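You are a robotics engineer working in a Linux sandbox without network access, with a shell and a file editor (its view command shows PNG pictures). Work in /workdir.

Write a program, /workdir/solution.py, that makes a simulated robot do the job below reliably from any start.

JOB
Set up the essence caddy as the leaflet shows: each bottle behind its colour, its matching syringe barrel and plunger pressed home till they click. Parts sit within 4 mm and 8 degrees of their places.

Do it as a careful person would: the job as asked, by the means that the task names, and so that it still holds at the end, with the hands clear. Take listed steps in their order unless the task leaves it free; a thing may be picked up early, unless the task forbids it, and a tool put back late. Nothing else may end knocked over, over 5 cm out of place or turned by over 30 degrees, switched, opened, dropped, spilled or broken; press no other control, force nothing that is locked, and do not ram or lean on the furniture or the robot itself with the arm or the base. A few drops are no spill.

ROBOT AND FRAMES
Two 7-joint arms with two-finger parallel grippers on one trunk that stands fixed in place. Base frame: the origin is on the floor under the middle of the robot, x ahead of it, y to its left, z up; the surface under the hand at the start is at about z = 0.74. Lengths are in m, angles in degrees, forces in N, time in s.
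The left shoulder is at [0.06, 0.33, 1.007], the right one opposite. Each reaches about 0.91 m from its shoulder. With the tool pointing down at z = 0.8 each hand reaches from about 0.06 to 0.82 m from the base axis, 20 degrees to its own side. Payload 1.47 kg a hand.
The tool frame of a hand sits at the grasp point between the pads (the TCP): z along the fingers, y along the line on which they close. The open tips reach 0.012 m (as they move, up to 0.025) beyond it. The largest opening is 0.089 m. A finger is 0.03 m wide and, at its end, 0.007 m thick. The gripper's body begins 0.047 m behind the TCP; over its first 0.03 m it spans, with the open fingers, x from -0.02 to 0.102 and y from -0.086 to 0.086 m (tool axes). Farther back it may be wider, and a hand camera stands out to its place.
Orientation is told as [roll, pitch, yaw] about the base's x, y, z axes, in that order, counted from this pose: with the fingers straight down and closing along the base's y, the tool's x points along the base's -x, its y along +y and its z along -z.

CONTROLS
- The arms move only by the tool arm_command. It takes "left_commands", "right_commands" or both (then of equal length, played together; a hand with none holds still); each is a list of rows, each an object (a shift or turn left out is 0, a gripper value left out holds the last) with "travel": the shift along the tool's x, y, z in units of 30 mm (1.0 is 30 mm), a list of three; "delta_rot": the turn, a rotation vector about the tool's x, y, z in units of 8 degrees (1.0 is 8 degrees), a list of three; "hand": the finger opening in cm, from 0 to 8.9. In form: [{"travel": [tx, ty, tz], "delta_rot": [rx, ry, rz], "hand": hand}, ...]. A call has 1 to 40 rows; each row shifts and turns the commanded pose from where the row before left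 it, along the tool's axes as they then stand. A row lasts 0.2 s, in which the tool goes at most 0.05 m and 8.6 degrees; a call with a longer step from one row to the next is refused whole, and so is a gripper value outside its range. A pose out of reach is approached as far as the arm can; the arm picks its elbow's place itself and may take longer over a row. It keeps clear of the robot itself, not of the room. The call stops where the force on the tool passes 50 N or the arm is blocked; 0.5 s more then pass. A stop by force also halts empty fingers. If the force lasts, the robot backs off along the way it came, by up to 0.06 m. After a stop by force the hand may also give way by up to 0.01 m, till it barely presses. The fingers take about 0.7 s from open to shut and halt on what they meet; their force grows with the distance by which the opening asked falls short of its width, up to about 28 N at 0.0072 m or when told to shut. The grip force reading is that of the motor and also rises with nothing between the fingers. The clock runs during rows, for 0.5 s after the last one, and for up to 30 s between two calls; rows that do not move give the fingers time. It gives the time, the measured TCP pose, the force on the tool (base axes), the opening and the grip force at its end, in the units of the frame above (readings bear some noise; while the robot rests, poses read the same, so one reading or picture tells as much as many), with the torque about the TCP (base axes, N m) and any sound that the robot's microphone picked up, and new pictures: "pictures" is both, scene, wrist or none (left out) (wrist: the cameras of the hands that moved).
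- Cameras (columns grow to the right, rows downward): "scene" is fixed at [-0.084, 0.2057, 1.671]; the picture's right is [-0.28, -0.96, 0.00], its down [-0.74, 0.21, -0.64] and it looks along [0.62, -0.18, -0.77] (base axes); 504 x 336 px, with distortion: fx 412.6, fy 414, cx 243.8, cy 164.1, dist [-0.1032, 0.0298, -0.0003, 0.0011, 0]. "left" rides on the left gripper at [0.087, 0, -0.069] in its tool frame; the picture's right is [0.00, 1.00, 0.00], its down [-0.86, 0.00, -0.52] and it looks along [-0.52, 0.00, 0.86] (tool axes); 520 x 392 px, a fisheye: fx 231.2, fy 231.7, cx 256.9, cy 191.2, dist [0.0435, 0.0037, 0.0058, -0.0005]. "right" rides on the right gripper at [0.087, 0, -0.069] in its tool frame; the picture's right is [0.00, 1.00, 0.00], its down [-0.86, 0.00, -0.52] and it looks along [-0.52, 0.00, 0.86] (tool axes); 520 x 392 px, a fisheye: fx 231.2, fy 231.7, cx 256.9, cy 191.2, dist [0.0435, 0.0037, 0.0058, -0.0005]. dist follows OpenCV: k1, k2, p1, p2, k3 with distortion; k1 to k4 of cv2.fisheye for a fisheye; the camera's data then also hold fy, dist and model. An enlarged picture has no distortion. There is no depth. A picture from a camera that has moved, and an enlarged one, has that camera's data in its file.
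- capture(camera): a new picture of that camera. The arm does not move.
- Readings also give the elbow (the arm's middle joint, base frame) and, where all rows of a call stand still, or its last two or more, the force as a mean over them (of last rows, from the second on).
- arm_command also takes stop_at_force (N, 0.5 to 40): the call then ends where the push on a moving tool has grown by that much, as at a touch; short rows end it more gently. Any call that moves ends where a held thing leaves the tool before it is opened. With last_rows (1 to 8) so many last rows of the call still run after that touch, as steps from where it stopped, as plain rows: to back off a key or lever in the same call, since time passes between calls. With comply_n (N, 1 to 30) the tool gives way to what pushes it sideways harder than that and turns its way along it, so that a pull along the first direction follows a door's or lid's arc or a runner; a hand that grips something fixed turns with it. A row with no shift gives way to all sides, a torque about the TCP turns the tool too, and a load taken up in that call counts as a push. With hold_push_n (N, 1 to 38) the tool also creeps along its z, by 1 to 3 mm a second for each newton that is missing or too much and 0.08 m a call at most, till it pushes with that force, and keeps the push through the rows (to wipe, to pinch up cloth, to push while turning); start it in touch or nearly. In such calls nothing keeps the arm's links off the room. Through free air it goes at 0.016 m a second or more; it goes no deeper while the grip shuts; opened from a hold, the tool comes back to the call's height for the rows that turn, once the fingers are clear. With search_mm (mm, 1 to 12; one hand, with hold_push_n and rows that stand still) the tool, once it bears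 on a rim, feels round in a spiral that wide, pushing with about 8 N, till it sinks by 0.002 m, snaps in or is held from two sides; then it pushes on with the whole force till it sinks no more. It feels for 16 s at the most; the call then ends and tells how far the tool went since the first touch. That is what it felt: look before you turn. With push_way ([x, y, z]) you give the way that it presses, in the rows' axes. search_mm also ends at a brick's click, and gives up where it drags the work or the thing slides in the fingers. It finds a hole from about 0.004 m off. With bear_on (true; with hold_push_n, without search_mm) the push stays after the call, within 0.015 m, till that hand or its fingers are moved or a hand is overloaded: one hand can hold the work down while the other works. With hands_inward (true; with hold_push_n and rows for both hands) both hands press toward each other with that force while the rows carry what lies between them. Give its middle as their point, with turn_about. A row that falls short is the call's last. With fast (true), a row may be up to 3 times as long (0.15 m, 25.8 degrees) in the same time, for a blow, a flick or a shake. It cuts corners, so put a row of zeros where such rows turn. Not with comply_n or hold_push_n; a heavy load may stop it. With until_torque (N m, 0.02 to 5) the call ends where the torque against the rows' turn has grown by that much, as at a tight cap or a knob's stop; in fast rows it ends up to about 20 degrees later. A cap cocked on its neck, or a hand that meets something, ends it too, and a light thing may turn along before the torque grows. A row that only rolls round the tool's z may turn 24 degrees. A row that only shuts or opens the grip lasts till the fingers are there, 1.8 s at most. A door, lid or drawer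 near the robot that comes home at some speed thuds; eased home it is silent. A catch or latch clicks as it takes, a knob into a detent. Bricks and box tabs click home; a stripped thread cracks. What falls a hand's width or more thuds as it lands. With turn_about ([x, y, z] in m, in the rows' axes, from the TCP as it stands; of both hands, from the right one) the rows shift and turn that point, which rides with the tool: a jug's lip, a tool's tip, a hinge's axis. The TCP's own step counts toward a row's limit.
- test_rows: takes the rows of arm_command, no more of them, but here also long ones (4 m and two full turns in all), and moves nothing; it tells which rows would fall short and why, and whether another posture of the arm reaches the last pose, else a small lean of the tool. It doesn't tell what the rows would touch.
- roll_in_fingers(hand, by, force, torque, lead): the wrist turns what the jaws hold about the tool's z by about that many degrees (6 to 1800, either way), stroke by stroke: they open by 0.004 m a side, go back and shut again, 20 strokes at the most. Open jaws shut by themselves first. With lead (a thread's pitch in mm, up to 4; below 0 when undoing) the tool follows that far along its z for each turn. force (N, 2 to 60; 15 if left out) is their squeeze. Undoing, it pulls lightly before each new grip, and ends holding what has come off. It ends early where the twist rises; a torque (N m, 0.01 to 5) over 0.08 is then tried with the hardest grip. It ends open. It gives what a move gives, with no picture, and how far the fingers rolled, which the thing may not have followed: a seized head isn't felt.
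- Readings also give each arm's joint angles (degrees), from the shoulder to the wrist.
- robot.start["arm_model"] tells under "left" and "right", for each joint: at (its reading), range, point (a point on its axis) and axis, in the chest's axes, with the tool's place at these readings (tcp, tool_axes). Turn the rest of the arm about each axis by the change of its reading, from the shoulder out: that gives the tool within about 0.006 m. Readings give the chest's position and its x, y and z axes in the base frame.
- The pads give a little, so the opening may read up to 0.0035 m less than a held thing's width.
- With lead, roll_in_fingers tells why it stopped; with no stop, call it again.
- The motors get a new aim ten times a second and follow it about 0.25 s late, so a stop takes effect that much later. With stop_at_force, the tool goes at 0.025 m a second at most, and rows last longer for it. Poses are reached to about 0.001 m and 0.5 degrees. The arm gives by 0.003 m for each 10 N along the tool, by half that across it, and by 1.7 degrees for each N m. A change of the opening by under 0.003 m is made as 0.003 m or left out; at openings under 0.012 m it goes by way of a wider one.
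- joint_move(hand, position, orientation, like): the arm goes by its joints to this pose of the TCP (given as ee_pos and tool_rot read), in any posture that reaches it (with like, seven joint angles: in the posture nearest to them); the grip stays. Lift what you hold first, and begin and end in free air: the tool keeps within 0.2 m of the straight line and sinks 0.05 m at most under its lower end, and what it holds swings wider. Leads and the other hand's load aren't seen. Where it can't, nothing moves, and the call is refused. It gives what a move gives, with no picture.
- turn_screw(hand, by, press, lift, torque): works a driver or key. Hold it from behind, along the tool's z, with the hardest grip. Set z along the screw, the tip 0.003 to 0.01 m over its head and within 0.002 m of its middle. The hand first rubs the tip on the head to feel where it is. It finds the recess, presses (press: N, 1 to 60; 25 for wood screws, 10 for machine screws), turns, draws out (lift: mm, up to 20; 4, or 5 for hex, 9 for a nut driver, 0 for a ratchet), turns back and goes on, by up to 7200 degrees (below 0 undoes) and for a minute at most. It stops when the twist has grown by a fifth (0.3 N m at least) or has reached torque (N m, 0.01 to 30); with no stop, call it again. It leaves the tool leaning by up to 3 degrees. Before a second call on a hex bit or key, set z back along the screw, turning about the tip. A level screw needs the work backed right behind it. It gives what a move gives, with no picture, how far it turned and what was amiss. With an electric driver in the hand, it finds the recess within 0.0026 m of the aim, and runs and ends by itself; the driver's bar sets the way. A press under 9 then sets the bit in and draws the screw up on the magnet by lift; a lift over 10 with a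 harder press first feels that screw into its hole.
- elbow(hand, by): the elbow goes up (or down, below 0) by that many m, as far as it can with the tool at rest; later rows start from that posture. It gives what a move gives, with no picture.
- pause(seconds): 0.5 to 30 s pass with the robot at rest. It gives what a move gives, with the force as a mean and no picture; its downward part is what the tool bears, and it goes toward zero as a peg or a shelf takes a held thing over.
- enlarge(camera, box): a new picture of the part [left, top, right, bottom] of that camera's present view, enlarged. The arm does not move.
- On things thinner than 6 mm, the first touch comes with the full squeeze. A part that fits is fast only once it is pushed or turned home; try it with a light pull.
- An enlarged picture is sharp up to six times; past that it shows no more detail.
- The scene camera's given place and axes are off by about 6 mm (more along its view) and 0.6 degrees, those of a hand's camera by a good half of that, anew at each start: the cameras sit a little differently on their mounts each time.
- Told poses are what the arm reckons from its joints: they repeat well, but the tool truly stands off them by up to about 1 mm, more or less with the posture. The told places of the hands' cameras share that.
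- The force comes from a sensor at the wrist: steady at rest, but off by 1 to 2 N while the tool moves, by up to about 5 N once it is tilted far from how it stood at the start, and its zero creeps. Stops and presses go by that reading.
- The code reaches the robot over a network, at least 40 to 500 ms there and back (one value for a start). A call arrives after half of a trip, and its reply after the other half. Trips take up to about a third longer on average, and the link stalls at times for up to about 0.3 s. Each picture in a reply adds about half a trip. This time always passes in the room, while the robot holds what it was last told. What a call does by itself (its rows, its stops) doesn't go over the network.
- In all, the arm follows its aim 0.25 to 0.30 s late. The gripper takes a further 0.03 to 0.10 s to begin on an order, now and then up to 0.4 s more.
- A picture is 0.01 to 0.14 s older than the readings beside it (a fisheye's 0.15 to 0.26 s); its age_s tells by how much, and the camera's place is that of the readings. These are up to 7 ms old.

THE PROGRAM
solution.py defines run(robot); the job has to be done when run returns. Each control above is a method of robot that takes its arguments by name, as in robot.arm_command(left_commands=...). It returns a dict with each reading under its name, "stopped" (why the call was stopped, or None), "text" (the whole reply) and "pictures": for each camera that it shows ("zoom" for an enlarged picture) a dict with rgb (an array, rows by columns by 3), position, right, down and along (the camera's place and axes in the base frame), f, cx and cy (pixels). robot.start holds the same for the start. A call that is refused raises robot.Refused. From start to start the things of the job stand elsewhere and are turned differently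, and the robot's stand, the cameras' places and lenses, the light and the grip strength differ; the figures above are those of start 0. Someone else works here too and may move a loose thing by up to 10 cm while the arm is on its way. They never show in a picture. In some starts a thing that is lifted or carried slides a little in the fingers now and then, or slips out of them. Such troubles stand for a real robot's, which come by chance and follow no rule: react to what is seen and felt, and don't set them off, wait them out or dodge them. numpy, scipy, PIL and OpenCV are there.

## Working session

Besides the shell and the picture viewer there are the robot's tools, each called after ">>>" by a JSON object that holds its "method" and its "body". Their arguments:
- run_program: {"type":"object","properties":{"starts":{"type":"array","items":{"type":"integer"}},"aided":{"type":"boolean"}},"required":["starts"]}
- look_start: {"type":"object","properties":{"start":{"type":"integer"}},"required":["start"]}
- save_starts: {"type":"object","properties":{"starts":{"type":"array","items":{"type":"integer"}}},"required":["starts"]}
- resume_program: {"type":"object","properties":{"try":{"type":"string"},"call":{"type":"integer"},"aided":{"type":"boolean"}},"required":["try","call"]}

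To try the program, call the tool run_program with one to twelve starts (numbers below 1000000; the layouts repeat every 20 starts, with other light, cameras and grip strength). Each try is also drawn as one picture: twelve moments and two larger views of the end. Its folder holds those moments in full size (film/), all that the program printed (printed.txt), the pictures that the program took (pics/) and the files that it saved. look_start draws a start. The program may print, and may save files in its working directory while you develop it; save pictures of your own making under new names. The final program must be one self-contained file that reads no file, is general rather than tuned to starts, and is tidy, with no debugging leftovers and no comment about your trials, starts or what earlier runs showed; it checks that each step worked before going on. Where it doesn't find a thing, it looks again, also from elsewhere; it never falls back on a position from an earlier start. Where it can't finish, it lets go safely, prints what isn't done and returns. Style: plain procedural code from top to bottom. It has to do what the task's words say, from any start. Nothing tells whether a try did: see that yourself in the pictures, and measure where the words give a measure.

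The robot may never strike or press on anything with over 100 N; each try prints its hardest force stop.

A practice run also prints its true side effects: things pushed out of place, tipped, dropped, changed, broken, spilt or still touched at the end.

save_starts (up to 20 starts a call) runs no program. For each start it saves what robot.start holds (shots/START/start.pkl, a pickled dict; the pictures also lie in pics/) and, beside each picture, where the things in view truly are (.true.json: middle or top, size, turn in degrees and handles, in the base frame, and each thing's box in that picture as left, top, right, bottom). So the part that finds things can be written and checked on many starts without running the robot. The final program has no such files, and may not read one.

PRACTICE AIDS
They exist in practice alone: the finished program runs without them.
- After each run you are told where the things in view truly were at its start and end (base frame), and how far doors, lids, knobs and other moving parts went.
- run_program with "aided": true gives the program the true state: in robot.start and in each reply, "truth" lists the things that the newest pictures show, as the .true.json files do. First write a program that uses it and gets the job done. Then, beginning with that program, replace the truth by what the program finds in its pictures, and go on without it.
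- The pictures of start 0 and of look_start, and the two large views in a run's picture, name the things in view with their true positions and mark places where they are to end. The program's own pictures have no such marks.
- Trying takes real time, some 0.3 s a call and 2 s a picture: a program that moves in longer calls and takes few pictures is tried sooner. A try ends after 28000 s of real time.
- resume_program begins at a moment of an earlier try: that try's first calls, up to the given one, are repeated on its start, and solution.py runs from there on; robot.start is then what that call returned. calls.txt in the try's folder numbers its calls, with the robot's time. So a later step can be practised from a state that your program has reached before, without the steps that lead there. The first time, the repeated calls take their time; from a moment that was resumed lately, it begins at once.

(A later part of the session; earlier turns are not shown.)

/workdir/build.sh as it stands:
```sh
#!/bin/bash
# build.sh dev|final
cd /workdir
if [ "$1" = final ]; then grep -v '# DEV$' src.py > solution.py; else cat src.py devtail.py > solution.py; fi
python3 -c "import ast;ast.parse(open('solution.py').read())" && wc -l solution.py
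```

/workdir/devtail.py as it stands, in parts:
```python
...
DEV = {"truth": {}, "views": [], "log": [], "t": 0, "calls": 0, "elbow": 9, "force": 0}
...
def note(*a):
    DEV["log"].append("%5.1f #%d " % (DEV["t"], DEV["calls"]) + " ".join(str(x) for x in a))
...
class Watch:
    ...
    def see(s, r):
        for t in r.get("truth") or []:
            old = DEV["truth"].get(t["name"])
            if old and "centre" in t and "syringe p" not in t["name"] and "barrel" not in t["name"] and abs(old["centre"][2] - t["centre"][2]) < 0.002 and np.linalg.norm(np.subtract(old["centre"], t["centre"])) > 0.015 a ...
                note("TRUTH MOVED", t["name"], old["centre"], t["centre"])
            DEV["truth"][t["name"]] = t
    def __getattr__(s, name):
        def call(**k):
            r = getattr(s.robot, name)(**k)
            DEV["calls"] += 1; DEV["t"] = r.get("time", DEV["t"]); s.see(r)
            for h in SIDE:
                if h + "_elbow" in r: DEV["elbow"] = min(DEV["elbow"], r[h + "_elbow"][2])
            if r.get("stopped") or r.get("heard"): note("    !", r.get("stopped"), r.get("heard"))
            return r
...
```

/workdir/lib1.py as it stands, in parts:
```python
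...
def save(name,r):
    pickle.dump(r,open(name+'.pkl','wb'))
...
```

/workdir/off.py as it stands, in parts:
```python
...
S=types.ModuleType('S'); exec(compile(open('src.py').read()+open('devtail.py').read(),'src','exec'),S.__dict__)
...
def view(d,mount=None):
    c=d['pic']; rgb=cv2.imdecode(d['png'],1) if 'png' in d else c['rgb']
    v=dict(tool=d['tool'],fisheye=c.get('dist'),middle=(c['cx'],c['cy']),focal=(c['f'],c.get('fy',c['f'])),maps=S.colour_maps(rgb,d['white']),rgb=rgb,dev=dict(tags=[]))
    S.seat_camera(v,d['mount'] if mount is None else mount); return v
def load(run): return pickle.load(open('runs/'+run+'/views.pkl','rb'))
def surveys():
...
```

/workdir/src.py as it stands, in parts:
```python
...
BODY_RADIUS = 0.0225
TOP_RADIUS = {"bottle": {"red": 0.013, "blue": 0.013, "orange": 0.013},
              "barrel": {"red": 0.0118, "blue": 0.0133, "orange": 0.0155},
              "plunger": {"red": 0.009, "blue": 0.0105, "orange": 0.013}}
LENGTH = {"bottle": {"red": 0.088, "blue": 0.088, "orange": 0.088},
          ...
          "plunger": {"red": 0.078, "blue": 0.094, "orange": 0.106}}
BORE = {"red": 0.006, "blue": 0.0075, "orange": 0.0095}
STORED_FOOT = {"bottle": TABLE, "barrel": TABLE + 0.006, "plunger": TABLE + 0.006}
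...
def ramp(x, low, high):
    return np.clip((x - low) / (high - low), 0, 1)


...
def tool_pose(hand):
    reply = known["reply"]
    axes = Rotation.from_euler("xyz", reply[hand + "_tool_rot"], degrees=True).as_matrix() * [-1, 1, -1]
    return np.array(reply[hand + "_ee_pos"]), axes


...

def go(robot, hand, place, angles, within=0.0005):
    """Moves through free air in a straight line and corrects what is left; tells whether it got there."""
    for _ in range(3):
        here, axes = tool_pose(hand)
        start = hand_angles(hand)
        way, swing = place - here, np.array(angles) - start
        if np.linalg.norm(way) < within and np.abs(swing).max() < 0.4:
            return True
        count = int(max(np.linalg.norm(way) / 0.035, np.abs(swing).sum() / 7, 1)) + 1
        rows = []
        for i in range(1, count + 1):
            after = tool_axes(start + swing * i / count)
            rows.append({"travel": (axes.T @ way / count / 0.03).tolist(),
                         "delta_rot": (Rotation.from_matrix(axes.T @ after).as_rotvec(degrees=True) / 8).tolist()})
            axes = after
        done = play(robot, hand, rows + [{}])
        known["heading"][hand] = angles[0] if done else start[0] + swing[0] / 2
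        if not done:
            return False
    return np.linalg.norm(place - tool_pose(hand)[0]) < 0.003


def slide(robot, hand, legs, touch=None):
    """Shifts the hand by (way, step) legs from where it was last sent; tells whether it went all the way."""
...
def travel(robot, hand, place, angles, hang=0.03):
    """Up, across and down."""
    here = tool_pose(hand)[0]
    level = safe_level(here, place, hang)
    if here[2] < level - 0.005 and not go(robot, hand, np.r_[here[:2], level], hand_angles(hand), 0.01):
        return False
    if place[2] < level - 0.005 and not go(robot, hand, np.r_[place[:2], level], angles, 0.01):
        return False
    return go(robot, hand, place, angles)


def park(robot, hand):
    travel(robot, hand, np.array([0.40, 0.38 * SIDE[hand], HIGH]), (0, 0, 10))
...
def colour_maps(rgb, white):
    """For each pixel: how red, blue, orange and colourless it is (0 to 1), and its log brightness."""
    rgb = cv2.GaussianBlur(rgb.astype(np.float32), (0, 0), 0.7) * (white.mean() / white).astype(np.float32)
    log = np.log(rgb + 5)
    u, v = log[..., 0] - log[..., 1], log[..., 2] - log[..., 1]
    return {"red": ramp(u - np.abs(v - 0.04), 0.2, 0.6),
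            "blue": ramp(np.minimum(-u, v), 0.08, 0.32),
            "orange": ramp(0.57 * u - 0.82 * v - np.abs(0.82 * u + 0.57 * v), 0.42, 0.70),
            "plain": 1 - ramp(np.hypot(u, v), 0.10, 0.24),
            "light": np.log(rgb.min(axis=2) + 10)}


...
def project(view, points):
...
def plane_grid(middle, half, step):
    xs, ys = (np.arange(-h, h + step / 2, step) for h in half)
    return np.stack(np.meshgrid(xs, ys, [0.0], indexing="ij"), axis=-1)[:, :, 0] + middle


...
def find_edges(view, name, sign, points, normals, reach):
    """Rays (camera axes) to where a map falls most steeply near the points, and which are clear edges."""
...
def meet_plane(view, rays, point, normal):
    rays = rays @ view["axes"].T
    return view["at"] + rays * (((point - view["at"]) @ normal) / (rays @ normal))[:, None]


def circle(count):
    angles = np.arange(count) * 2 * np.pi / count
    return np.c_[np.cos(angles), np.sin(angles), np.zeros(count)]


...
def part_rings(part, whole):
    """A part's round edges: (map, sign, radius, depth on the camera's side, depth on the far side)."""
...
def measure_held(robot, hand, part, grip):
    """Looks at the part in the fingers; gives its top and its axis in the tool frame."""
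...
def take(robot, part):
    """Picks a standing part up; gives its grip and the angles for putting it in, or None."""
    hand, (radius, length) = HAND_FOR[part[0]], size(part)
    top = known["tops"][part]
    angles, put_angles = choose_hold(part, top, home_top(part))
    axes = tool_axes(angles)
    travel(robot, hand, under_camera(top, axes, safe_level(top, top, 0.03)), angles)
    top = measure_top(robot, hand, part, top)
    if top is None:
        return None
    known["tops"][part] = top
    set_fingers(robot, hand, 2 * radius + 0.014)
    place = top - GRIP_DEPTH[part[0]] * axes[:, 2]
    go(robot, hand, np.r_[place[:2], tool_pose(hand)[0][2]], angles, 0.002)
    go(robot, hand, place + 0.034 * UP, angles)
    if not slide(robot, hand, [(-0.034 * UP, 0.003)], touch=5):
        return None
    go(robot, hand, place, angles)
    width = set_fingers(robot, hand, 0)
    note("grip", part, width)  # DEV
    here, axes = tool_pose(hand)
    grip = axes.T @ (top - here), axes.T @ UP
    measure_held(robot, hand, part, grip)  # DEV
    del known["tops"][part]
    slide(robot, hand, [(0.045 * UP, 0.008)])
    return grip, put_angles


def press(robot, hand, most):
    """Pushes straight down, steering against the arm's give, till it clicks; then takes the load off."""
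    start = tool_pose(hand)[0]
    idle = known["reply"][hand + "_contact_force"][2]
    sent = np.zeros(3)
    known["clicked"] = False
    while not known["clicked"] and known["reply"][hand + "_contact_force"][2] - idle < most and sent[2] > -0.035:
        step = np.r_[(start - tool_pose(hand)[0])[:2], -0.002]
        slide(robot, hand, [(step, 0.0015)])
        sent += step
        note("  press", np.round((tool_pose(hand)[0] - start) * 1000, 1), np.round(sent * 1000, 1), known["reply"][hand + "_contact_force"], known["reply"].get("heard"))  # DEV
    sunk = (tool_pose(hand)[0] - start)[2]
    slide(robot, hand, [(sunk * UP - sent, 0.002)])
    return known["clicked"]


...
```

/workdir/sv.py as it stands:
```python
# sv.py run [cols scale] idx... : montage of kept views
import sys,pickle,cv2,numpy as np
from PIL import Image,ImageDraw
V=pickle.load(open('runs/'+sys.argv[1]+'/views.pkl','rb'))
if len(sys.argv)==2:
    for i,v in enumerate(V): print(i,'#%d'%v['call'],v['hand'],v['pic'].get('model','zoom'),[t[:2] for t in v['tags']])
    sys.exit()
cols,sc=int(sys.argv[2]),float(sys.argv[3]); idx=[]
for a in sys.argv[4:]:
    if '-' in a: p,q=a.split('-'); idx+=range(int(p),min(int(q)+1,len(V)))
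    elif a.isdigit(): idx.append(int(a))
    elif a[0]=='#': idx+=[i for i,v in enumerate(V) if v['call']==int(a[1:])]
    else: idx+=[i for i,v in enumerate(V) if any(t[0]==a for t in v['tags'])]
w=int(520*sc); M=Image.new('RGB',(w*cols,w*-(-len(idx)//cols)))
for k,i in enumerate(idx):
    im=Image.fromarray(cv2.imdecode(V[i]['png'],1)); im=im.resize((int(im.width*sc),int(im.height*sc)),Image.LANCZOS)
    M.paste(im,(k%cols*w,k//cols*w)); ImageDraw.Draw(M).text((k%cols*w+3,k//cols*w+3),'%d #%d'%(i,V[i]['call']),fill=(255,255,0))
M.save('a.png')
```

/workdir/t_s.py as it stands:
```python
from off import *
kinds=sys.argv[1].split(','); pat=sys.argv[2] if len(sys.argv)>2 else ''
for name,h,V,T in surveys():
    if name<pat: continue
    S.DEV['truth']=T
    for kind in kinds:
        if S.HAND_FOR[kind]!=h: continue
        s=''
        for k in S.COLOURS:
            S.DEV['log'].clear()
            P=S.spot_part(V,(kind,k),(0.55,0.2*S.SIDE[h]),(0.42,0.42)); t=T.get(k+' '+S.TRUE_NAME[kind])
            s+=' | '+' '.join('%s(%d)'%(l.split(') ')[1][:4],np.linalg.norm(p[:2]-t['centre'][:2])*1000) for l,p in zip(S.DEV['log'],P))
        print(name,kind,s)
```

```bash
cd /workdir && grep -h "FAILED\|MOVED\|END\|plan\|held\|caddy 3" runs/013_start4[01]/log.txt | cut -c1-190; python3 sv.py 013_start42 4 0.75 2-10
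```

```text
 47.5 #29 caddy 3 share 0.88 ERR [0.5 0.5] 0.6 [-2.7 -2.4  1.8  0.4 -0.7  2.3]
 75.8 #49 caddy 3 share 0.95 ERR [0.5 0.4] 0.2 [-1.9 -2.8  2.9 -0.1  0.8  5.2]
 75.8 #49 plan ('bottle', 'orange') cost 4.3 [[-13.0, 0.0, 35.0], [-37.0, 0.0, 35.0]]
 98.2 #63 held ('bottle', 'orange') share 0.47 shift [-2.8 -0.8  0.9] tilt [ 4.6 10.7] ERR [-6.1 -6.4 -1.4] true tilt 0
113.0 #74 held ('bottle', 'orange') share 0.40 shift [-2.6  0.8  0.7] tilt [ -5.3 -11.1] ERR [ 2.1  9.8 -1.5] true tilt 1
123.0 #78 plan ('bottle', 'blue') cost 0.1 [[-17.0, 0.0, 15.0], [-11.0, 0.0, 15.0]]
134.9 #87 held ('bottle', 'blue') share 0.95 shift [-1.6 -0.1 -1.2] tilt [-1.2  0.7] ERR [-1.1  0.7  0.7] true tilt 0
146.6 #96 held ('bottle', 'blue') share 0.82 shift [-2.  -0.  -0.9] tilt [-1.9  0.4] ERR [-0.7  0.7  0.4] true tilt 0
156.4 #100 plan ('bottle', 'red') cost 0.1 [[-14.0, 0.0, 15.0], [-15.0, 0.0, 15.0]]
174.4 #114 held ('bottle', 'red') share 0.95 shift [-2.4 -0.4 -0.5] tilt [-2.   0.8] ERR [-1.3  1.1 -0.1] true tilt 0
185.3 #123 held ('bottle', 'red') share 0.91 shift [-2.  -0.4 -0.7] tilt [-1.7  0.9] ERR [-1.   0.8  0.3] true tilt 0
202.4 #131 plan ('barrel', 'orange') cost 3.7 [[23.0, 0.0, 20.0], [31.0, 0.0, 20.0]]
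217.9 #142 held ('barrel', 'orange') share 0.65 shift [ 2.9 -0.1 -2.4] tilt [1.3 0.6] ERR [1.2 1.1 3.2] true tilt 0
228.6 #151 held ('barrel', 'orange') share 0.68 shift [ 2.8 -0.1 -2.3] tilt [1.5 1.4] ERR [1.  0.6 2.9] true tilt 0
247.2 #163 plan ('barrel', 'blue') cost 4.8 [[-17.0, 0.0, 15.0], [31.0, 0.0, 15.0]]
268.5 #179 held ('barrel', 'blue') share 0.60 shift [ 1.1 -0.3 -1.2] tilt [0.8 0.6] ERR [ 0.8 -0.1  1.4] true tilt 0
283.2 #190 held ('barrel', 'blue') share 0.72 shift [ 1.6 -0.3 -1.7] tilt [0.9 1. ] ERR [1.5 0.8 2.2] true tilt 1
302.5 #202 plan ('barrel', 'red') cost 0.4 [[9.0, 0.0, 20.0], [31.0, 0.0, 20.0]]
322.8 #217 held ('barrel', 'red') share 0.81 shift [-1.1  0.1  0.5] tilt [14.9  3.3] ERR [-9.  -2.1  0.5] true tilt 0
337.3 #228 held ('barrel', 'red') share 0.76 shift [ 1.5 -0.  -1.6] tilt [0.3 1.2] ERR [1.6 0.5 2.2] true tilt 0
357.4 #241 plan ('plunger', 'orange') cost 0.5 [[59.0, 0.0, 15.0], [31.0, 0.0, 15.0]]
377.3 #255 held ('plunger', 'orange') share 0.68 shift [-3.4 -0.1  2.7] tilt [1.7 4.1] ERR [-2.5 -5.3 -3.3] true tilt 0
387.3 #263 held ('plunger', 'orange') share 0.72 shift [-1.8 -0.2  0.7] tilt [-0.2  0.5] ERR [-0.5 -0.1 -1. ] true tilt 1
423.8 #285 plan ('plunger', 'blue') cost 0.1 [[49.0, 0.0, 15.0], [31.0, 0.0, 15.0]]
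442.6 #299 held ('plunger', 'blue') share 0.59 shift [-2.5 -0.4  1.4] tilt [1.2 1.7] ERR [-1.2 -2.3 -2. ] true tilt 0
456.1 #310 held ('plunger', 'blue') share 0.81 shift [-2.2 -0.5  0.6] tilt [ 0. -0.] ERR [-0.7  0.2 -1.4] true tilt 0
491.8 #332 plan ('plunger', 'red') cost 0.3 [[24.0, 0.0, 20.0], [31.0, 0.0, 20.0]]
509.7 #345 held ('plunger', 'red') share 0.58 shift [-2.   0.9  1.4] tilt [ 1.4 -0.1] ERR [-1.4 -0.3 -2. ] true tilt 1
525.3 #357 held ('plunger', 'red') share 0.79 shift [-0.9  0.9  0.5] tilt [ 0.7 -0.8] ERR [-0.7 -0.3 -0.9] true tilt 1
567.8 #383 END calls 383 pictures 52 lowest elbow 1.1289 real 609
 41.7 #23 caddy 3 share 0.95 ERR [0.1 1.5] -0.4 [-6.3  0.9  6.5 -1.8  3.1  0. ]
 75.8 #47 caddy 3 share 0.96 ERR [-0.3  0.7] -0.5 [ 3.5  1.4 -3.2  5.   0.3 -0.5]
 75.8 #47 plan ('bottle', 'orange') cost 2.9 [[96.0, 0.0, 15.0], [-45.0, 0.0, 15.0]]
103.1 #62 held ('bottle', 'orange') share 0.91 shift [-2.9  0.4 -0.2] tilt [ 0.5 -2.3] ERR [ 0.2 -1.4 -0.5] true tilt 0
120.7 #73 held ('bottle', 'orange') share 0.70 shift [-0.9  0.2 -1.4] tilt [-0.5  0.9] ERR [-1.4  0.4  0.8] true tilt 0
130.9 #77 plan ('bottle', 'blue') cost 0.0 [[-21.0, 0.0, 15.0], [-49.0, 0.0, 15.0]]
150.2 #91 held ('bottle', 'blue') share 0.90 shift [-2.   0.2 -0.5] tilt [-1.3  0.2] ERR [-1.9  0.1 -0. ] true tilt 0
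164.6 #102 held ('bottle', 'blue') share 0.88 shift [-2.2  0.1 -0.4] tilt [-1.5  1.1] ERR [-0.9  0.8 -0.1] true tilt 1
174.6 #106 plan ('bottle', 'red') cost 2.9 [[-113.0, 0.0, 20.0], [-52.0, 0.0, 20.0]]
193.2 #119 held ('bottle', 'red') share 0.92 shift [-2.3  0.8 -0.4] tilt [0.2 2.1] ERR [ 0.5  1.9 -0.4] true tilt 0
208.3 #130 held ('bottle', 'red') share 0.88 shift [-1.3  0.5 -1. ] tilt [-0.9  0.3] ERR [-1.3  1.1 -0.1] true tilt 1
225.8 #138 plan ('barrel', 'orange') cost 3.8 [[10.0, 0.0, 20.0], [35.0, 0.0, 20.0]]
243.2 #150 held ('barrel', 'orange') share 0.65 shift [ 2.2 -0.6 -2.1] tilt [0.9 0.4] ERR [0.2 0.6 2.7] true tilt 0
253.1 #158 held ('barrel', 'orange') share 0.56 shift [ 2.3 -0.5 -2.8] tilt [10.5  6.7] ERR [-9.1 -4.5  4.6] true tilt 0
271.6 #169 plan ('barrel', 'blue') cost 5.5 [[-69.0, 0.0, 15.0], [52.0, 0.0, 15.0]]
290.6 #181 held ('barrel', 'blue') share 0.66 shift [-0.1 -0.6 -0.7] tilt [ 0.6 -1.9] ERR [0.  3.1 0.7] true tilt 0
305.2 #190 held ('barrel', 'blue') share 0.68 shift [ 1.2 -0.5 -1.9] tilt [-1.1 -0.4] ERR [0.2 2.  2.1] true tilt 1
325.0 #202 plan ('barrel', 'red') cost 0.6 [[-14.0, 0.0, 15.0], [47.0, 0.0, 15.0]]
349.3 #219 held ('barrel', 'red') share 0.69 shift [ 1.9 -0.4 -2.5] tilt [-0.9  0.3] ERR [2.3 1.2 2.9] true tilt 0
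366.1 #231 held ('barrel', 'red') share 0.62 shift [ 1.8 -0.4 -2.3] tilt [-0.7 -0.9] ERR [1.1 1.5 3.2] true tilt 1
387.4 #244 plan ('plunger', 'orange') cost 0.7 [[64.0, 0.0, 15.0], [35.0, 0.0, 15.0]]
412.9 #262 held ('plunger', 'orange') share 0.43 shift [-3.7 -1.   3.1] tilt [2.8 3.6] ERR [-4.4 -5.5 -3.8] true tilt 0
425.1 #271 held ('plunger', 'orange') share 0.63 shift [-2.3 -0.9  1.4] tilt [-1.   0.2] ERR [-2.  -0.2 -2.1] true tilt 0
461.3 #292 plan ('plunger', 'blue') cost 0.1 [[34.0, 0.0, 15.0], [52.0, 0.0, 15.0]]
477.9 #304 held ('plunger', 'blue') share 0.53 shift [-2.9 -0.6  1.7] tilt [2.  1.2] ERR [-3.7 -1.4 -2.4] true tilt 0
489.7 #313 held ('plunger', 'blue') share 0.82 shift [-1.2 -0.5  0.1] tilt [-0.2  0.3] ERR [-0.7  0.   0.2] true tilt 0
525.5 #334 plan ('plunger', 'red') cost 0.2 [[-11.0, 0.0, 15.0], [47.0, 0.0, 15.0]]
544.5 #347 held ('plunger', 'red') share 0.54 shift [-1.7 -0.3  0.3] tilt [ 0.4 -0.5] ERR [-0.9  1.6 -0.7] true tilt 0
558.5 #357 held ('plunger', 'red') share 0.69 shift [-0.8 -0.2 -0.5] tilt [-0.  -0.5] ERR [-0.9  0.4  0.4] true tilt 1
598.2 #380 END calls 380 pictures 52 lowest elbow 1.181 real 639
```

View /workdir/a.png

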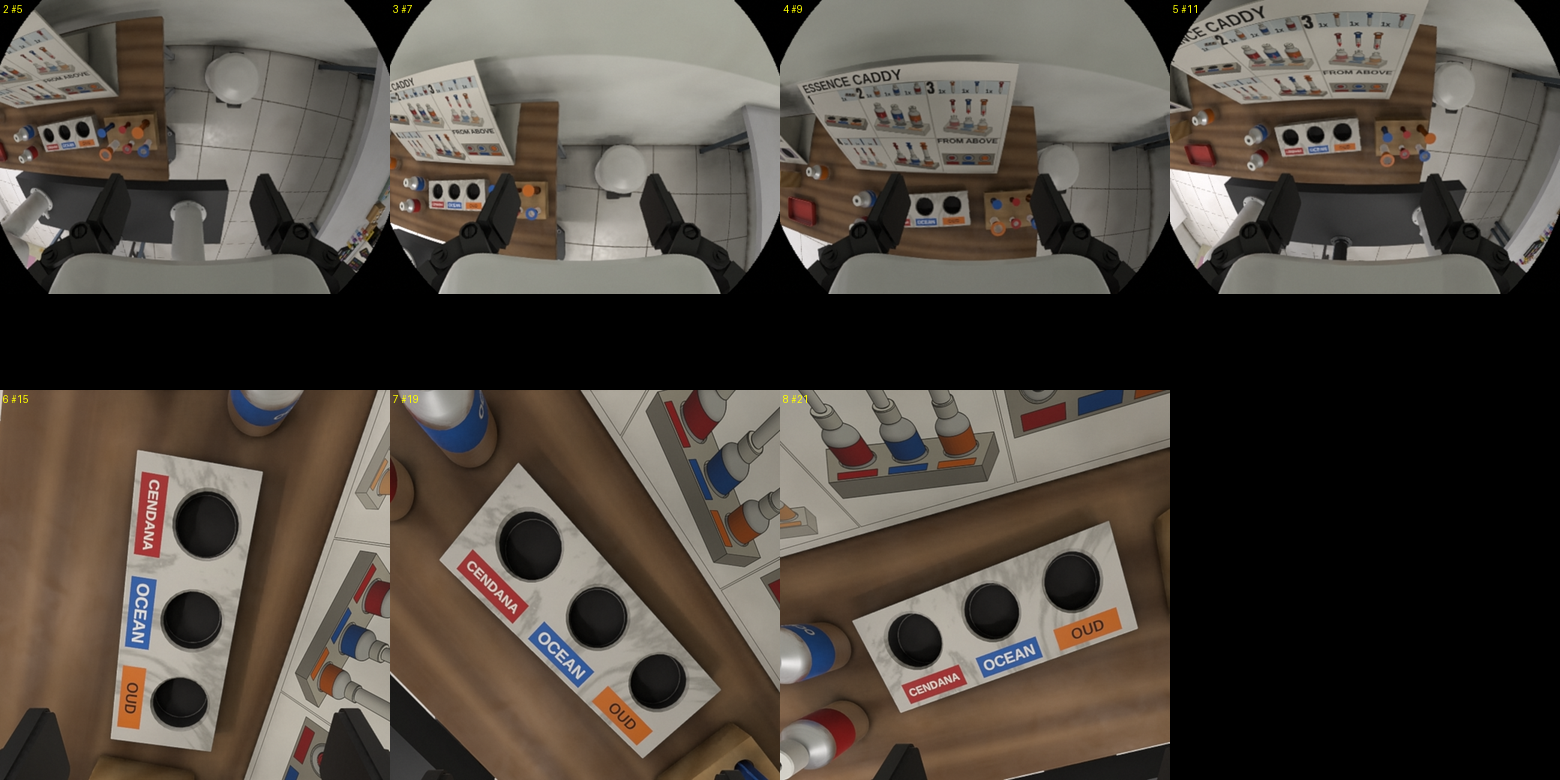

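```bash
cd /workdir && cat > t_c.py <<'EOF'
from off import *
from PIL import Image
np.set_printoptions(precision=2,suppress=True,linewidth=200)
ims=[]
for name,h,V,T in surveys():
    if h!='right' or name<'013': continue
    row=[]
    for v in V:
        g=S.plane_grid(T['syringe block']['centre'][:2]+[0.835],(0.075,0.095),0.0005)[::-1,::-1]
        uv=S.project(v,g).astype(np.float32); row.append(cv2.remap(v['rgb'],uv[...,0],uv[...,1],cv2.INTER_CUBIC))
    ims.append(np.hstack(row))
    for v in V:
        s=''
        for k in S.COLOURS:
            for kind in ('barrel','plunger'):
                t=T[k+' syringe '+kind]; r=(S.BORE[k]+S.TOP_RADIUS[kind][k])/2 if kind=='barrel' else 0.004
                uv=S.project(v,np.r_[t['centre'][:2],t['foot_top_z'][1]]+r*S.circle(24)).round().astype(int).clip(0,[519,391])
                c=np.median(v['rgb'][uv[:,1],uv[:,0]],0); w=np.median(v['rgb'][365:385,200:320],(0,1))*[1.03,1,.98]; l=np.log(c*w.mean()/w+5)
                s+=' %s%s(%.2f %.2f)'%(k[0],kind[0],l[0]-l[1],l[2]-l[1])
        print(name,s)
Image.fromarray(np.vstack(ims)).save('a.png')
EOF
python3 t_c.py; python3 t_s.py bottle,barrel,plunger 013
```

```text
013_start29  ob(0.45 -0.41) op(0.57 -0.63) bb(-0.37 0.55) bp(-0.52 0.62) rb(0.76 0.05) rp(1.00 0.09)
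013_start29  ob(-0.01 -0.01) op(0.58 -0.84) bb(-0.38 0.55) bp(-0.62 0.62) rb(0.04 -0.01) rp(1.12 0.03)
013_start29  ob(0.50 -0.57) op(0.47 -0.80) bb(0.04 0.01) bp(-0.66 0.62) rb(0.86 -0.00) rp(1.17 0.08)
013_start29  ob(0.44 -0.37) op(0.57 -0.78) bb(-0.33 0.49) bp(-0.55 0.62) rb(0.68 0.03) rp(1.01 0.05)
013_start40  ob(0.42 -0.38) op(0.51 -0.56) bb(-0.23 0.41) bp(-0.43 0.52) rb(0.56 0.01) rp(0.82 0.05)
013_start40  ob(0.43 -0.39) op(0.55 -0.69) bb(-0.00 -0.02) bp(-0.43 0.52) rb(0.01 0.03) rp(0.89 0.03)
013_start40  ob(0.50 -0.64) op(0.57 -0.95) bb(-0.35 0.50) bp(-0.71 0.61) rb(0.85 -0.08) rp(1.15 0.02)
013_start40  ob(0.45 -0.48) op(0.58 -0.95) bb(-0.36 0.49) bp(-0.67 0.61) rb(0.79 -0.06) rp(1.15 0.03)
013_start41  ob(0.43 -0.44) op(0.51 -0.64) bb(-0.32 0.47) bp(-0.61 0.60) rb(0.64 0.01) rp(1.00 0.07)
013_start41  ob(-0.02 0.00) op(0.55 -0.79) bb(-0.40 0.51) bp(-0.06 0.08) rb(0.18 0.00) rp(1.11 0.06)
013_start41  ob(0.48 -0.54) op(0.01 -0.01) bb(-0.36 0.44) bp(-0.65 0.62) rb(0.75 -0.02) rp(1.06 0.05)
013_start41  ob(0.38 -0.33) op(0.43 -0.42) bb(-0.23 0.38) bp(-0.52 0.59) rb(0.43 0.05) rp(0.80 0.06)
013_start42  ob(0.32 -0.21) op(0.55 -0.62) bb(-0.17 0.42) bp(-0.50 0.58) rb(0.54 -0.01) rp(0.91 0.07)
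013_start42  ob(-0.01 0.02) op(0.58 -0.76) bb(-0.17 0.33) bp(-0.05 0.01) rb(0.02 0.04) rp(0.00 0.03)
013_start42  ob(0.34 -0.43) op(0.04 0.00) bb(0.01 0.01) bp(-0.55 0.59) rb(0.38 -0.13) rp(0.92 -0.05)
013_start42  ob(0.24 -0.20) op(0.55 -0.55) bb(-0.06 0.26) bp(-0.38 0.55) rb(0.47 0.01) rp(0.73 -0.01)
013_start29 bottle  | 0.86(2) | 0.44(1) | 0.76(2)
013_start29 barrel  | 0.42(0) | 0.79(1) | 0.77(1) 0.19(246)
013_start29 plunger  | 0.64(1) 0.38(415) 0.25(26) | 0.96(0) 0.39(271) 0.29(237) | 0.92(1) 0.33(384) 0.33(292)
013_start40 bottle  | 0.52(3) | 0.51(5) 0.18(252) | 0.67(3) 0.16(106)
013_start40 barrel  | 0.50(1) | 0.65(0) | 0.70(2) 0.18(191)
013_start40 plunger  | 0.55(2) 0.23(26) 0.19(448) | 0.92(1) 0.35(300) 0.34(276) | 0.94(1) 0.41(355) 0.30(232)
013_start41 bottle  | 0.85(1) 0.19(490) | 0.72(1) | 0.92(1) 0.18(25) 0.17(614)
013_start41 barrel  | 0.24(2) | 0.66(2) | 0.70(3) 0.17(244)
013_start41 plunger  | 0.64(2) 0.35(430) 0.25(471) | 0.88(3) 0.37(302) 0.26(265) | 0.95(1) 0.31(41) 0.27(257)
013_start42 barrel  |  | 0.50(5) | 0.59(5)
013_start42 plunger  | 0.58(5) 0.17(35) | 0.84(5) 0.34(285) 0.25(253) | 0.87(5) 0.29(370) 0.26(393)
```

View /workdir/a.png

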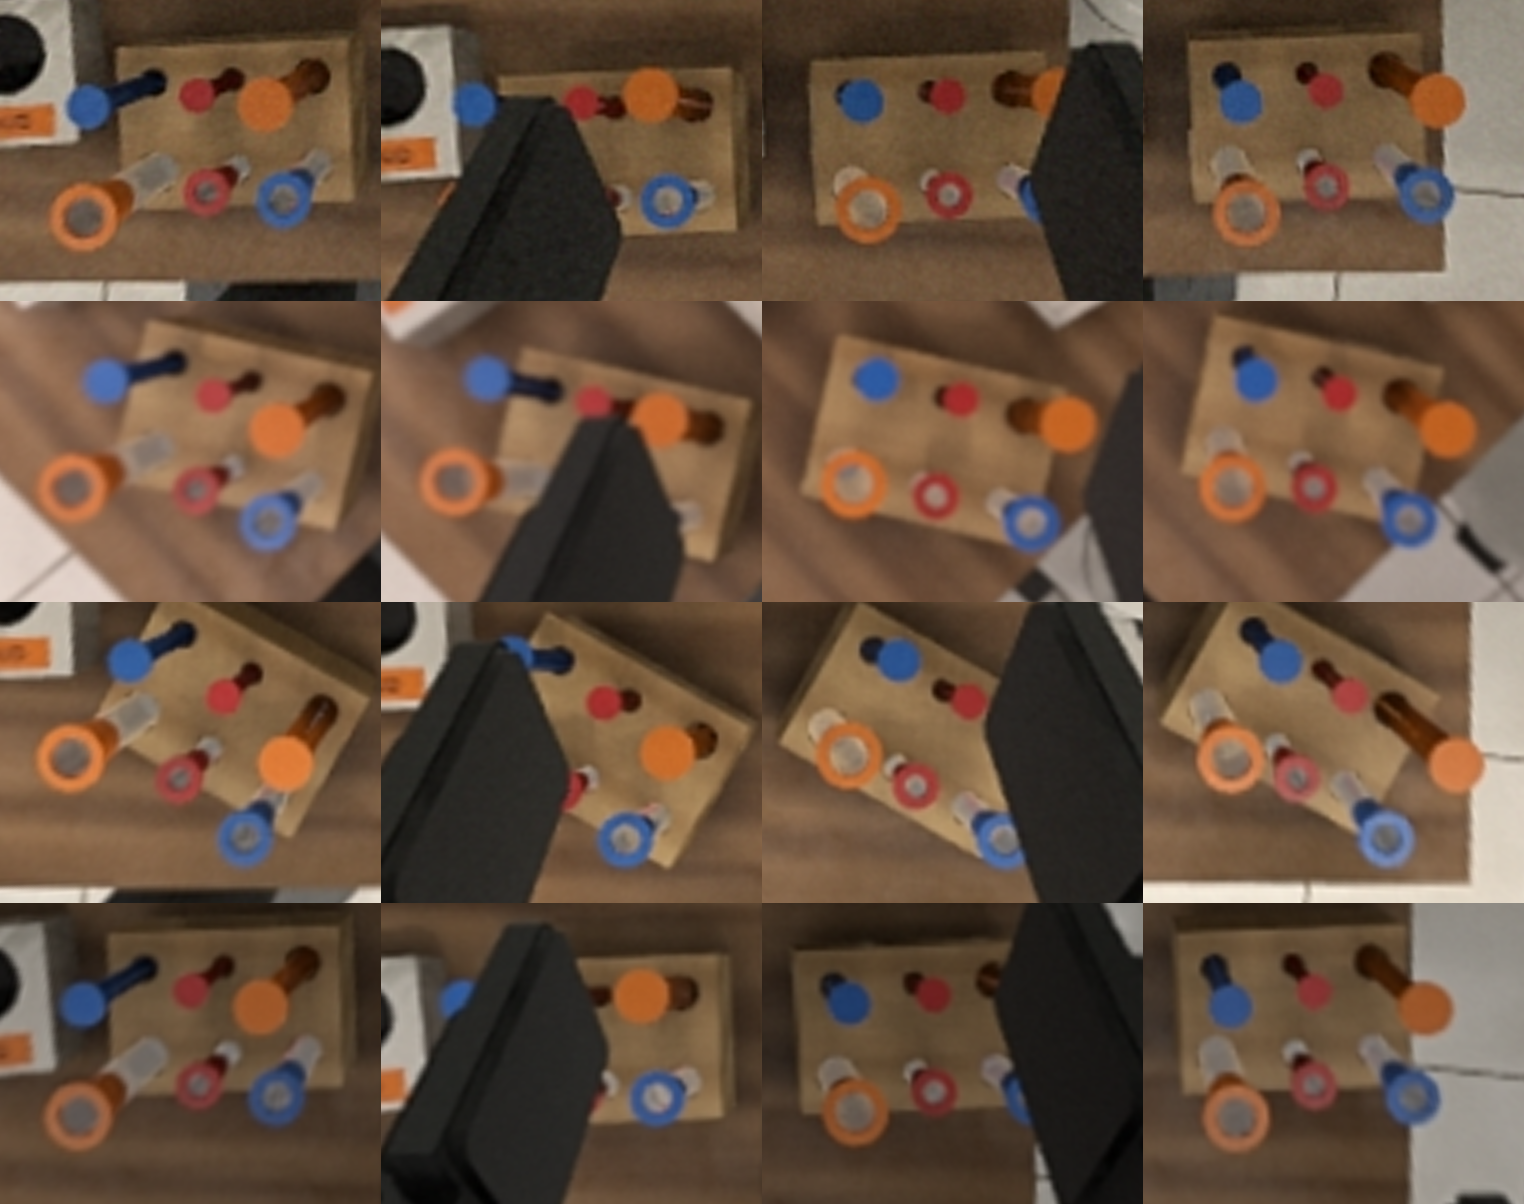

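```bash
cd /workdir && python3 - <<'EOF'
s=open('src.py').read()
s=s.replace('''"orange": ramp(0.57 * u - 0.82 * v - np.abs(0.82 * u + 0.57 * v), 0.42, 0.70),''','''"orange": ramp(u, 0.27, 0.47) * ramp(-v / np.maximum(u, 0.1), 0.35, 0.65),''')
open('src.py','w').write(s)
EOF
python3 t_s.py bottle,barrel,plunger | grep -v xx | cut -c1-150
cat > t_r.py <<'EOF'
from off import *
from collections import defaultdict
R=defaultdict(list)
for run in ('013_start29','013_start40','013_start41'):
    for d in load(run):
        for t in d['tags']:
            if t[0]!='top': continue
            part,top=t[1],t[2]; v=view(d); out=S.circle(72)
            rings=S.part_rings(part,False)+([('light',1,0.013,0,0)] if part[0]=='bottle' else [])
            for i,(name,sign,radius,dn,df) in enumerate(rings):
                depth=df if sign>0 else (dn if part[0]=='bottle' else df)
                rays,ok=S.find_edges(v,name,sign,top-depth*S.UP+radius*out,out,0.002)
                X=S.meet_plane(v,rays[ok],top-depth*S.UP,S.UP)[:,:2]
                A=np.c_[2*X,np.ones(len(X))]; c=np.linalg.lstsq(A,(X**2).sum(1),rcond=None)[0]; r=np.linalg.norm(X-c[:2],axis=1)
                R[part,i].append('%.2f(%.2f)'%(np.median(r)*1000,r.std()*1000))
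for k in sorted(R): print(k,*R[k])
EOF
python3 t_r.py; python3 sv.py 013_start29 6 0.5 held
```

```text
010_start13 bottle  |  | 0.25(7) 0.16(202) | 0.69(4)
010_start13 barrel  | 0.76(2) | 0.66(0) | 0.87(1)
010_start13 plunger  | 0.66(1) | 0.96(1) 0.20(298) | 0.99(2) 0.26(357) 0.20(279)
011_start20 bottle  | 0.63(1) | 0.56(4) | 0.66(3) 0.16(100)
011_start20 barrel  | 0.79(3) | 0.77(2) | 0.81(3)
011_start20 plunger  | 0.67(2) 0.18(449) | 0.93(3) 0.19(301) | 0.98(1) 0.29(351) 0.22(234)
011_start24 bottle  | 0.76(2) 0.34(71) | 0.44(2) | 0.76(3)
011_start24 barrel  | 0.82(1) | 0.45(0) | 0.75(2) 0.16(117)
011_start24 plunger  | 0.64(1) 0.15(271) | 0.89(0) 0.17(311) | 0.96(1) 0.25(395) 0.24(441)
011_start26 bottle  | 0.91(2) | 0.78(2) | 0.78(1) 0.21(353) 0.17(379)
011_start26 barrel  |  | 0.37(3) | 0.52(4)
011_start26 plunger  | 0.64(3) 0.22(445) 0.20(170) | 0.32(4) 0.20(274) 0.20(300) | 0.83(2) 0.25(408) 0.19(469)
011_start27 bottle  | 0.87(2) | 0.84(1) | 0.74(0) 0.17(289)
011_start27 barrel  | 0.53(5) | 0.24(2) | 0.31(3)
011_start27 plunger  | 0.72(5) 0.17(470) | 0.91(3) 0.17(292) | 0.90(2) 0.26(316) 0.21(270)
011_start30 bottle  | 0.75(2) | 0.32(2) | 0.73(3)
011_start30 barrel  |  | 0.36(1) | 0.48(1)
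011_start30 plunger  | 0.61(2) | 0.28(302) 0.26(2) 0.16(114) | 0.33(1) 0.30(448) 0.30(341)
011_start35 bottle  | 0.76(4) 0.23(451) | 0.45(4) | 0.86(4)
011_start35 barrel  | 0.59(4) |  | 0.58(4)
011_start35 plunger  | 0.60(2) 0.26(87) 0.17(28) | 0.83(3) | 0.87(3) 0.20(48)
011_start38 bottle  | 0.71(5) 0.18(116) | 0.55(6) 0.17(230) | 0.58(1) 0.18(247)
011_start38 barrel  | 0.71(1) | 0.83(1) | 0.83(1)
011_start38 plunger  | 0.52(5) 0.18(191) 0.17(31) | 0.78(2) 0.18(324) 0.16(189) | 0.80(2) 0.33(173) 0.31(154)
011_start8 bottle  | 0.69(1) 0.16(99) | 0.36(1) | 0.68(1) 0.16(278)
011_start8 barrel  | 0.84(0) | 0.67(0) | 0.81(1)
011_start8 plunger  | 0.58(1) 0.19(166) | 0.96(0) 0.18(288) | 0.89(1) 0.25(286) 0.17(450)
012_start29 bottle  | 0.93(2) 0.37(86) 0.20(543) | 0.26(3) | 0.73(2) 0.16(316)
012_start29 barrel  | 0.73(6) | 0.78(7) | 0.85(7) 0.17(248) 0.17(254)
012_start29 plunger  | 0.70(7) 0.32(141) 0.32(177) | 0.96(6) 0.44(271) 0.30(251) | 0.97(7) 0.33(298) 0.30(377)
013_start29 bottle  | 0.87(2) 0.26(85) 0.15(487) | 0.44(1) | 0.76(2)
013_start29 barrel  | 0.68(0) | 0.79(1) | 0.77(1) 0.19(246)
013_start29 plunger  | 0.65(1) 0.35(415) 0.23(26) | 0.96(0) 0.39(271) 0.29(237) | 0.92(1) 0.33(384) 0.33(292)
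013_start40 bottle  | 0.52(3) | 0.51(5) 0.18(252) | 0.67(3) 0.16(106)
013_start40 barrel  | 0.68(1) | 0.65(0) | 0.70(2) 0.18(191)
013_start40 plunger  | 0.62(0) 0.25(203) 0.23(25) | 0.92(1) 0.35(300) 0.34(276) | 0.94(1) 0.41(355) 0.30(232)
013_start41 bottle  | 0.89(2) 0.25(490) 0.25(87) | 0.72(1) | 0.92(1) 0.18(25) 0.17(614)
013_start41 barrel  | 0.64(2) | 0.66(2) | 0.70(3) 0.17(244)
013_start41 plunger  | 0.67(2) 0.30(471) 0.29(428) | 0.88(3) 0.37(302) 0.26(265) | 0.95(1) 0.31(41) 0.27(257)
013_start42 barrel  | 0.49(5) | 0.50(5) | 0.59(5)
013_start42 plunger  | 0.67(5) 0.15(33) | 0.84(5) 0.34(285) 0.25(253) | 0.87(5) 0.29(370) 0.26(393)
(('barrel', 'blue'), 0) 13.53(0.02) 13.61(0.03) 13.41(0.02) 13.53(0.03) 13.54(0.02) 13.57(0.02)
(('barrel', 'blue'), 1) 7.58(0.03) 7.47(0.02) 7.59(0.02) 7.50(0.02) 7.59(0.03) 7.47(0.02)
(('barrel', 'orange'), 0) 15.96(0.05) 15.83(0.04) 15.91(0.10) 15.83(0.07) 15.98(0.08) 15.82(0.03)
(('barrel', 'orange'), 1) 9.89(0.02) 9.84(0.02) 9.87(0.01) 9.87(0.02) 9.91(0.02) 9.88(0.02)
(('barrel', 'red'), 0) 12.04(0.02) 12.08(0.02) 11.99(0.02) 12.01(0.02) 12.06(0.02) 12.10(0.02)
(('barrel', 'red'), 1) 6.02(0.02) 5.98(0.02) 6.00(0.01) 5.97(0.01) 5.99(0.01) 5.98(0.02)
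(('bottle', 'blue'), 0) 3.13(0.01) 3.21(0.02) 3.13(0.03) 3.17(0.01) 3.12(0.02) 3.22(0.02)
(('bottle', 'blue'), 1) 13.44(0.27) 13.23(0.28) 13.17(0.26) 13.17(0.28) 13.44(0.27) 13.22(0.27)
(('bottle', 'orange'), 0) 3.11(0.02) 3.20(0.02) 3.16(0.01) 3.18(0.01) 3.14(0.02) 3.20(0.01)
(('bottle', 'orange'), 1) 13.53(0.01) 13.22(0.27) 13.46(0.25) 13.15(0.27) 13.59(0.01) 13.13(0.22)
(('bottle', 'red'), 0) 3.10(0.03) 3.20(0.02) 3.14(0.01) 3.18(0.01) 3.16(0.01) 3.21(0.02)
(('bottle', 'red'), 1) 13.47(0.25) 13.24(0.29) 13.39(0.29) 13.19(0.28) 13.55(0.01) 13.20(0.27)
(('plunger', 'blue'), 0) 10.53(0.02) 10.50(0.02) 10.53(0.02)
(('plunger', 'orange'), 0) 12.96(0.02) 12.90(0.03) 12.94(0.02)
(('plunger', 'red'), 0) 9.05(0.01) 9.02(0.01) 9.06(0.01)
```

View /workdir/a.png

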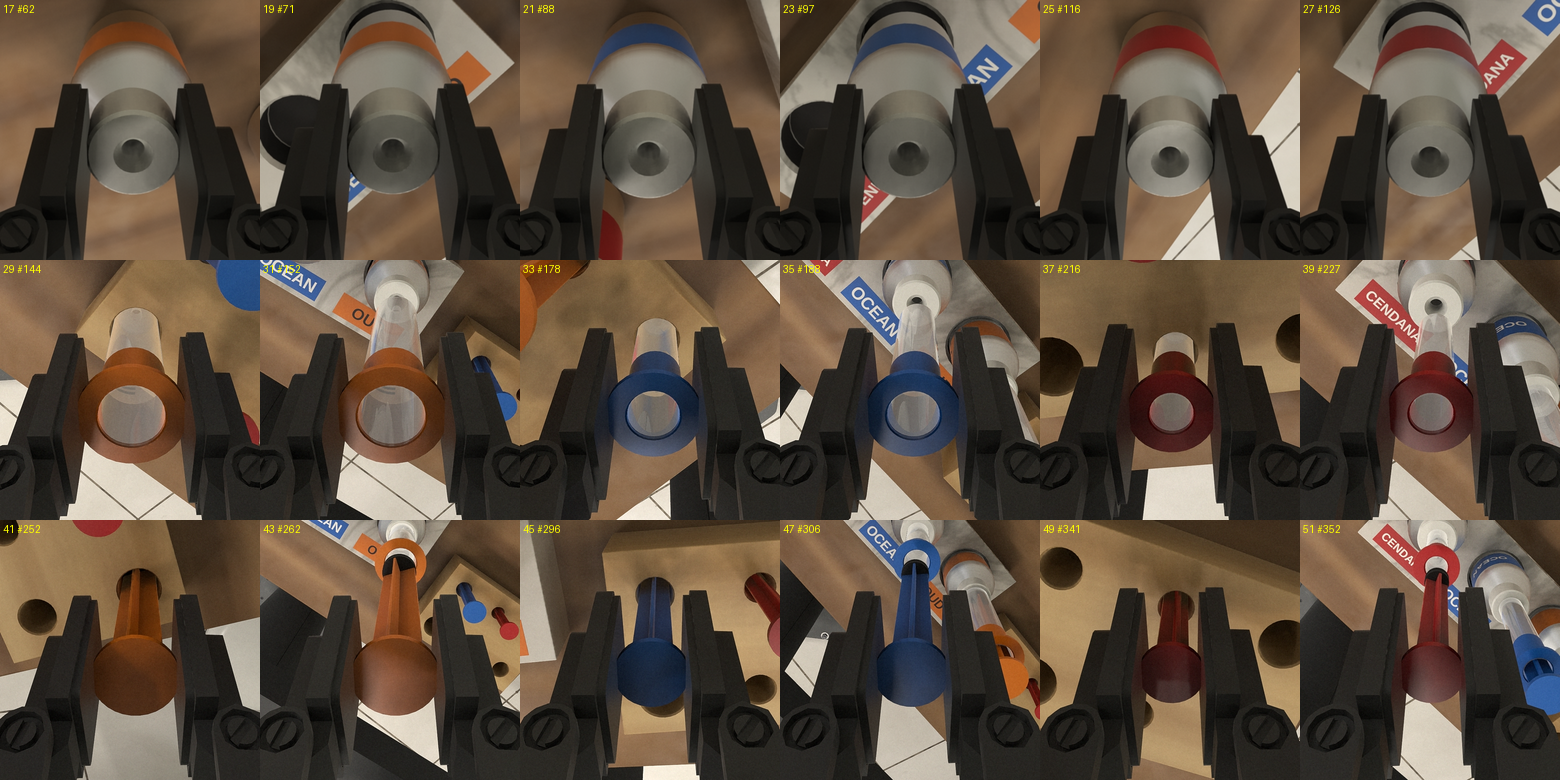

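```bash
cd /workdir && python3 - <<'EOF'
s=open('src.py').read()
s=s.replace('''{"bottle": {"red": 0.013, "blue": 0.013, "orange": 0.013},
              "barrel": {"red": 0.0118, "blue": 0.0133, "orange": 0.0155},
              "plunger": {"red": 0.009, "blue": 0.0105, "orange": 0.013}}''','''{"bottle": {"red": 0.0135, "blue": 0.0135, "orange": 0.0135},
              "barrel": {"red": 0.012, "blue": 0.0135, "orange": 0.0159},
              "plunger": {"red": 0.009, "blue": 0.0105, "orange": 0.0129}}''')
s=s.replace('"orange": 0.0095}','"orange": 0.0099}')
s=s.replace("if np.linalg.norm(way) < within and np.abs(swing).max() < 0.4:","if np.linalg.norm(way) < within and np.abs(swing).max() < 700 * within:")
s=s.replace("def go(robot, hand, place, angles, within=0.0005):","def go(robot, hand, place, angles, within=0.0007):")
s=s.replace("    return go(robot, hand, place, angles)\n\n\ndef park","    return go(robot, hand, place, angles, 0.004)\n\n\ndef park")
s=s.replace("return np.linalg.norm(place - tool_pose(hand)[0]) < 0.003","return np.linalg.norm(place - tool_pose(hand)[0]) < within + 0.002")
s=s.replace("np.linalg.norm(way) / 0.035, np.abs(swing).sum() / 7","np.linalg.norm(way) / 0.04, np.abs(swing).sum() / 8")
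s=s.replace("    measure_held(robot, hand, part, grip)  # DEV\n","")
s=s.replace("[:2], -0.002]\n        slide(robot, hand, [(step, 0.0015)])","[:2], -0.003]\n        slide(robot, hand, [(step, 0.002)])")
s=s.replace("    go(robot, hand, place, angles)\n    width","    go(robot, hand, place, angles, 0.001)\n    width")
open('src.py','w').write(s)
d=open('devtail.py').read()
d=d.replace("def go(robot, hand, place, angles, within=0.0005):","def go(robot, hand, place, angles, within=0.0007):")
d=d.replace('''note("    !", r.get("stopped"), r.get("heard"))''','''note("    !", (r.get("stopped") or "").split(";")[0], r.get("heard"))
            if r.get("heard") and "thud" in r["heard"] or r.get("stopped") and "as was asked" not in r["stopped"]:
                note(r["text"])
                if DEV.get("halt", 1):
                    for c in ("left", "right", "scene"): s.see(s.robot.capture(camera=c))
                    s.robot.pause(seconds=2); s.see(s.robot.capture(camera="scene"))
                    raise RuntimeError("trouble")''')
open('devtail.py','w').write(d)
EOF
./build.sh dev
```

```text
780 solution.py
```

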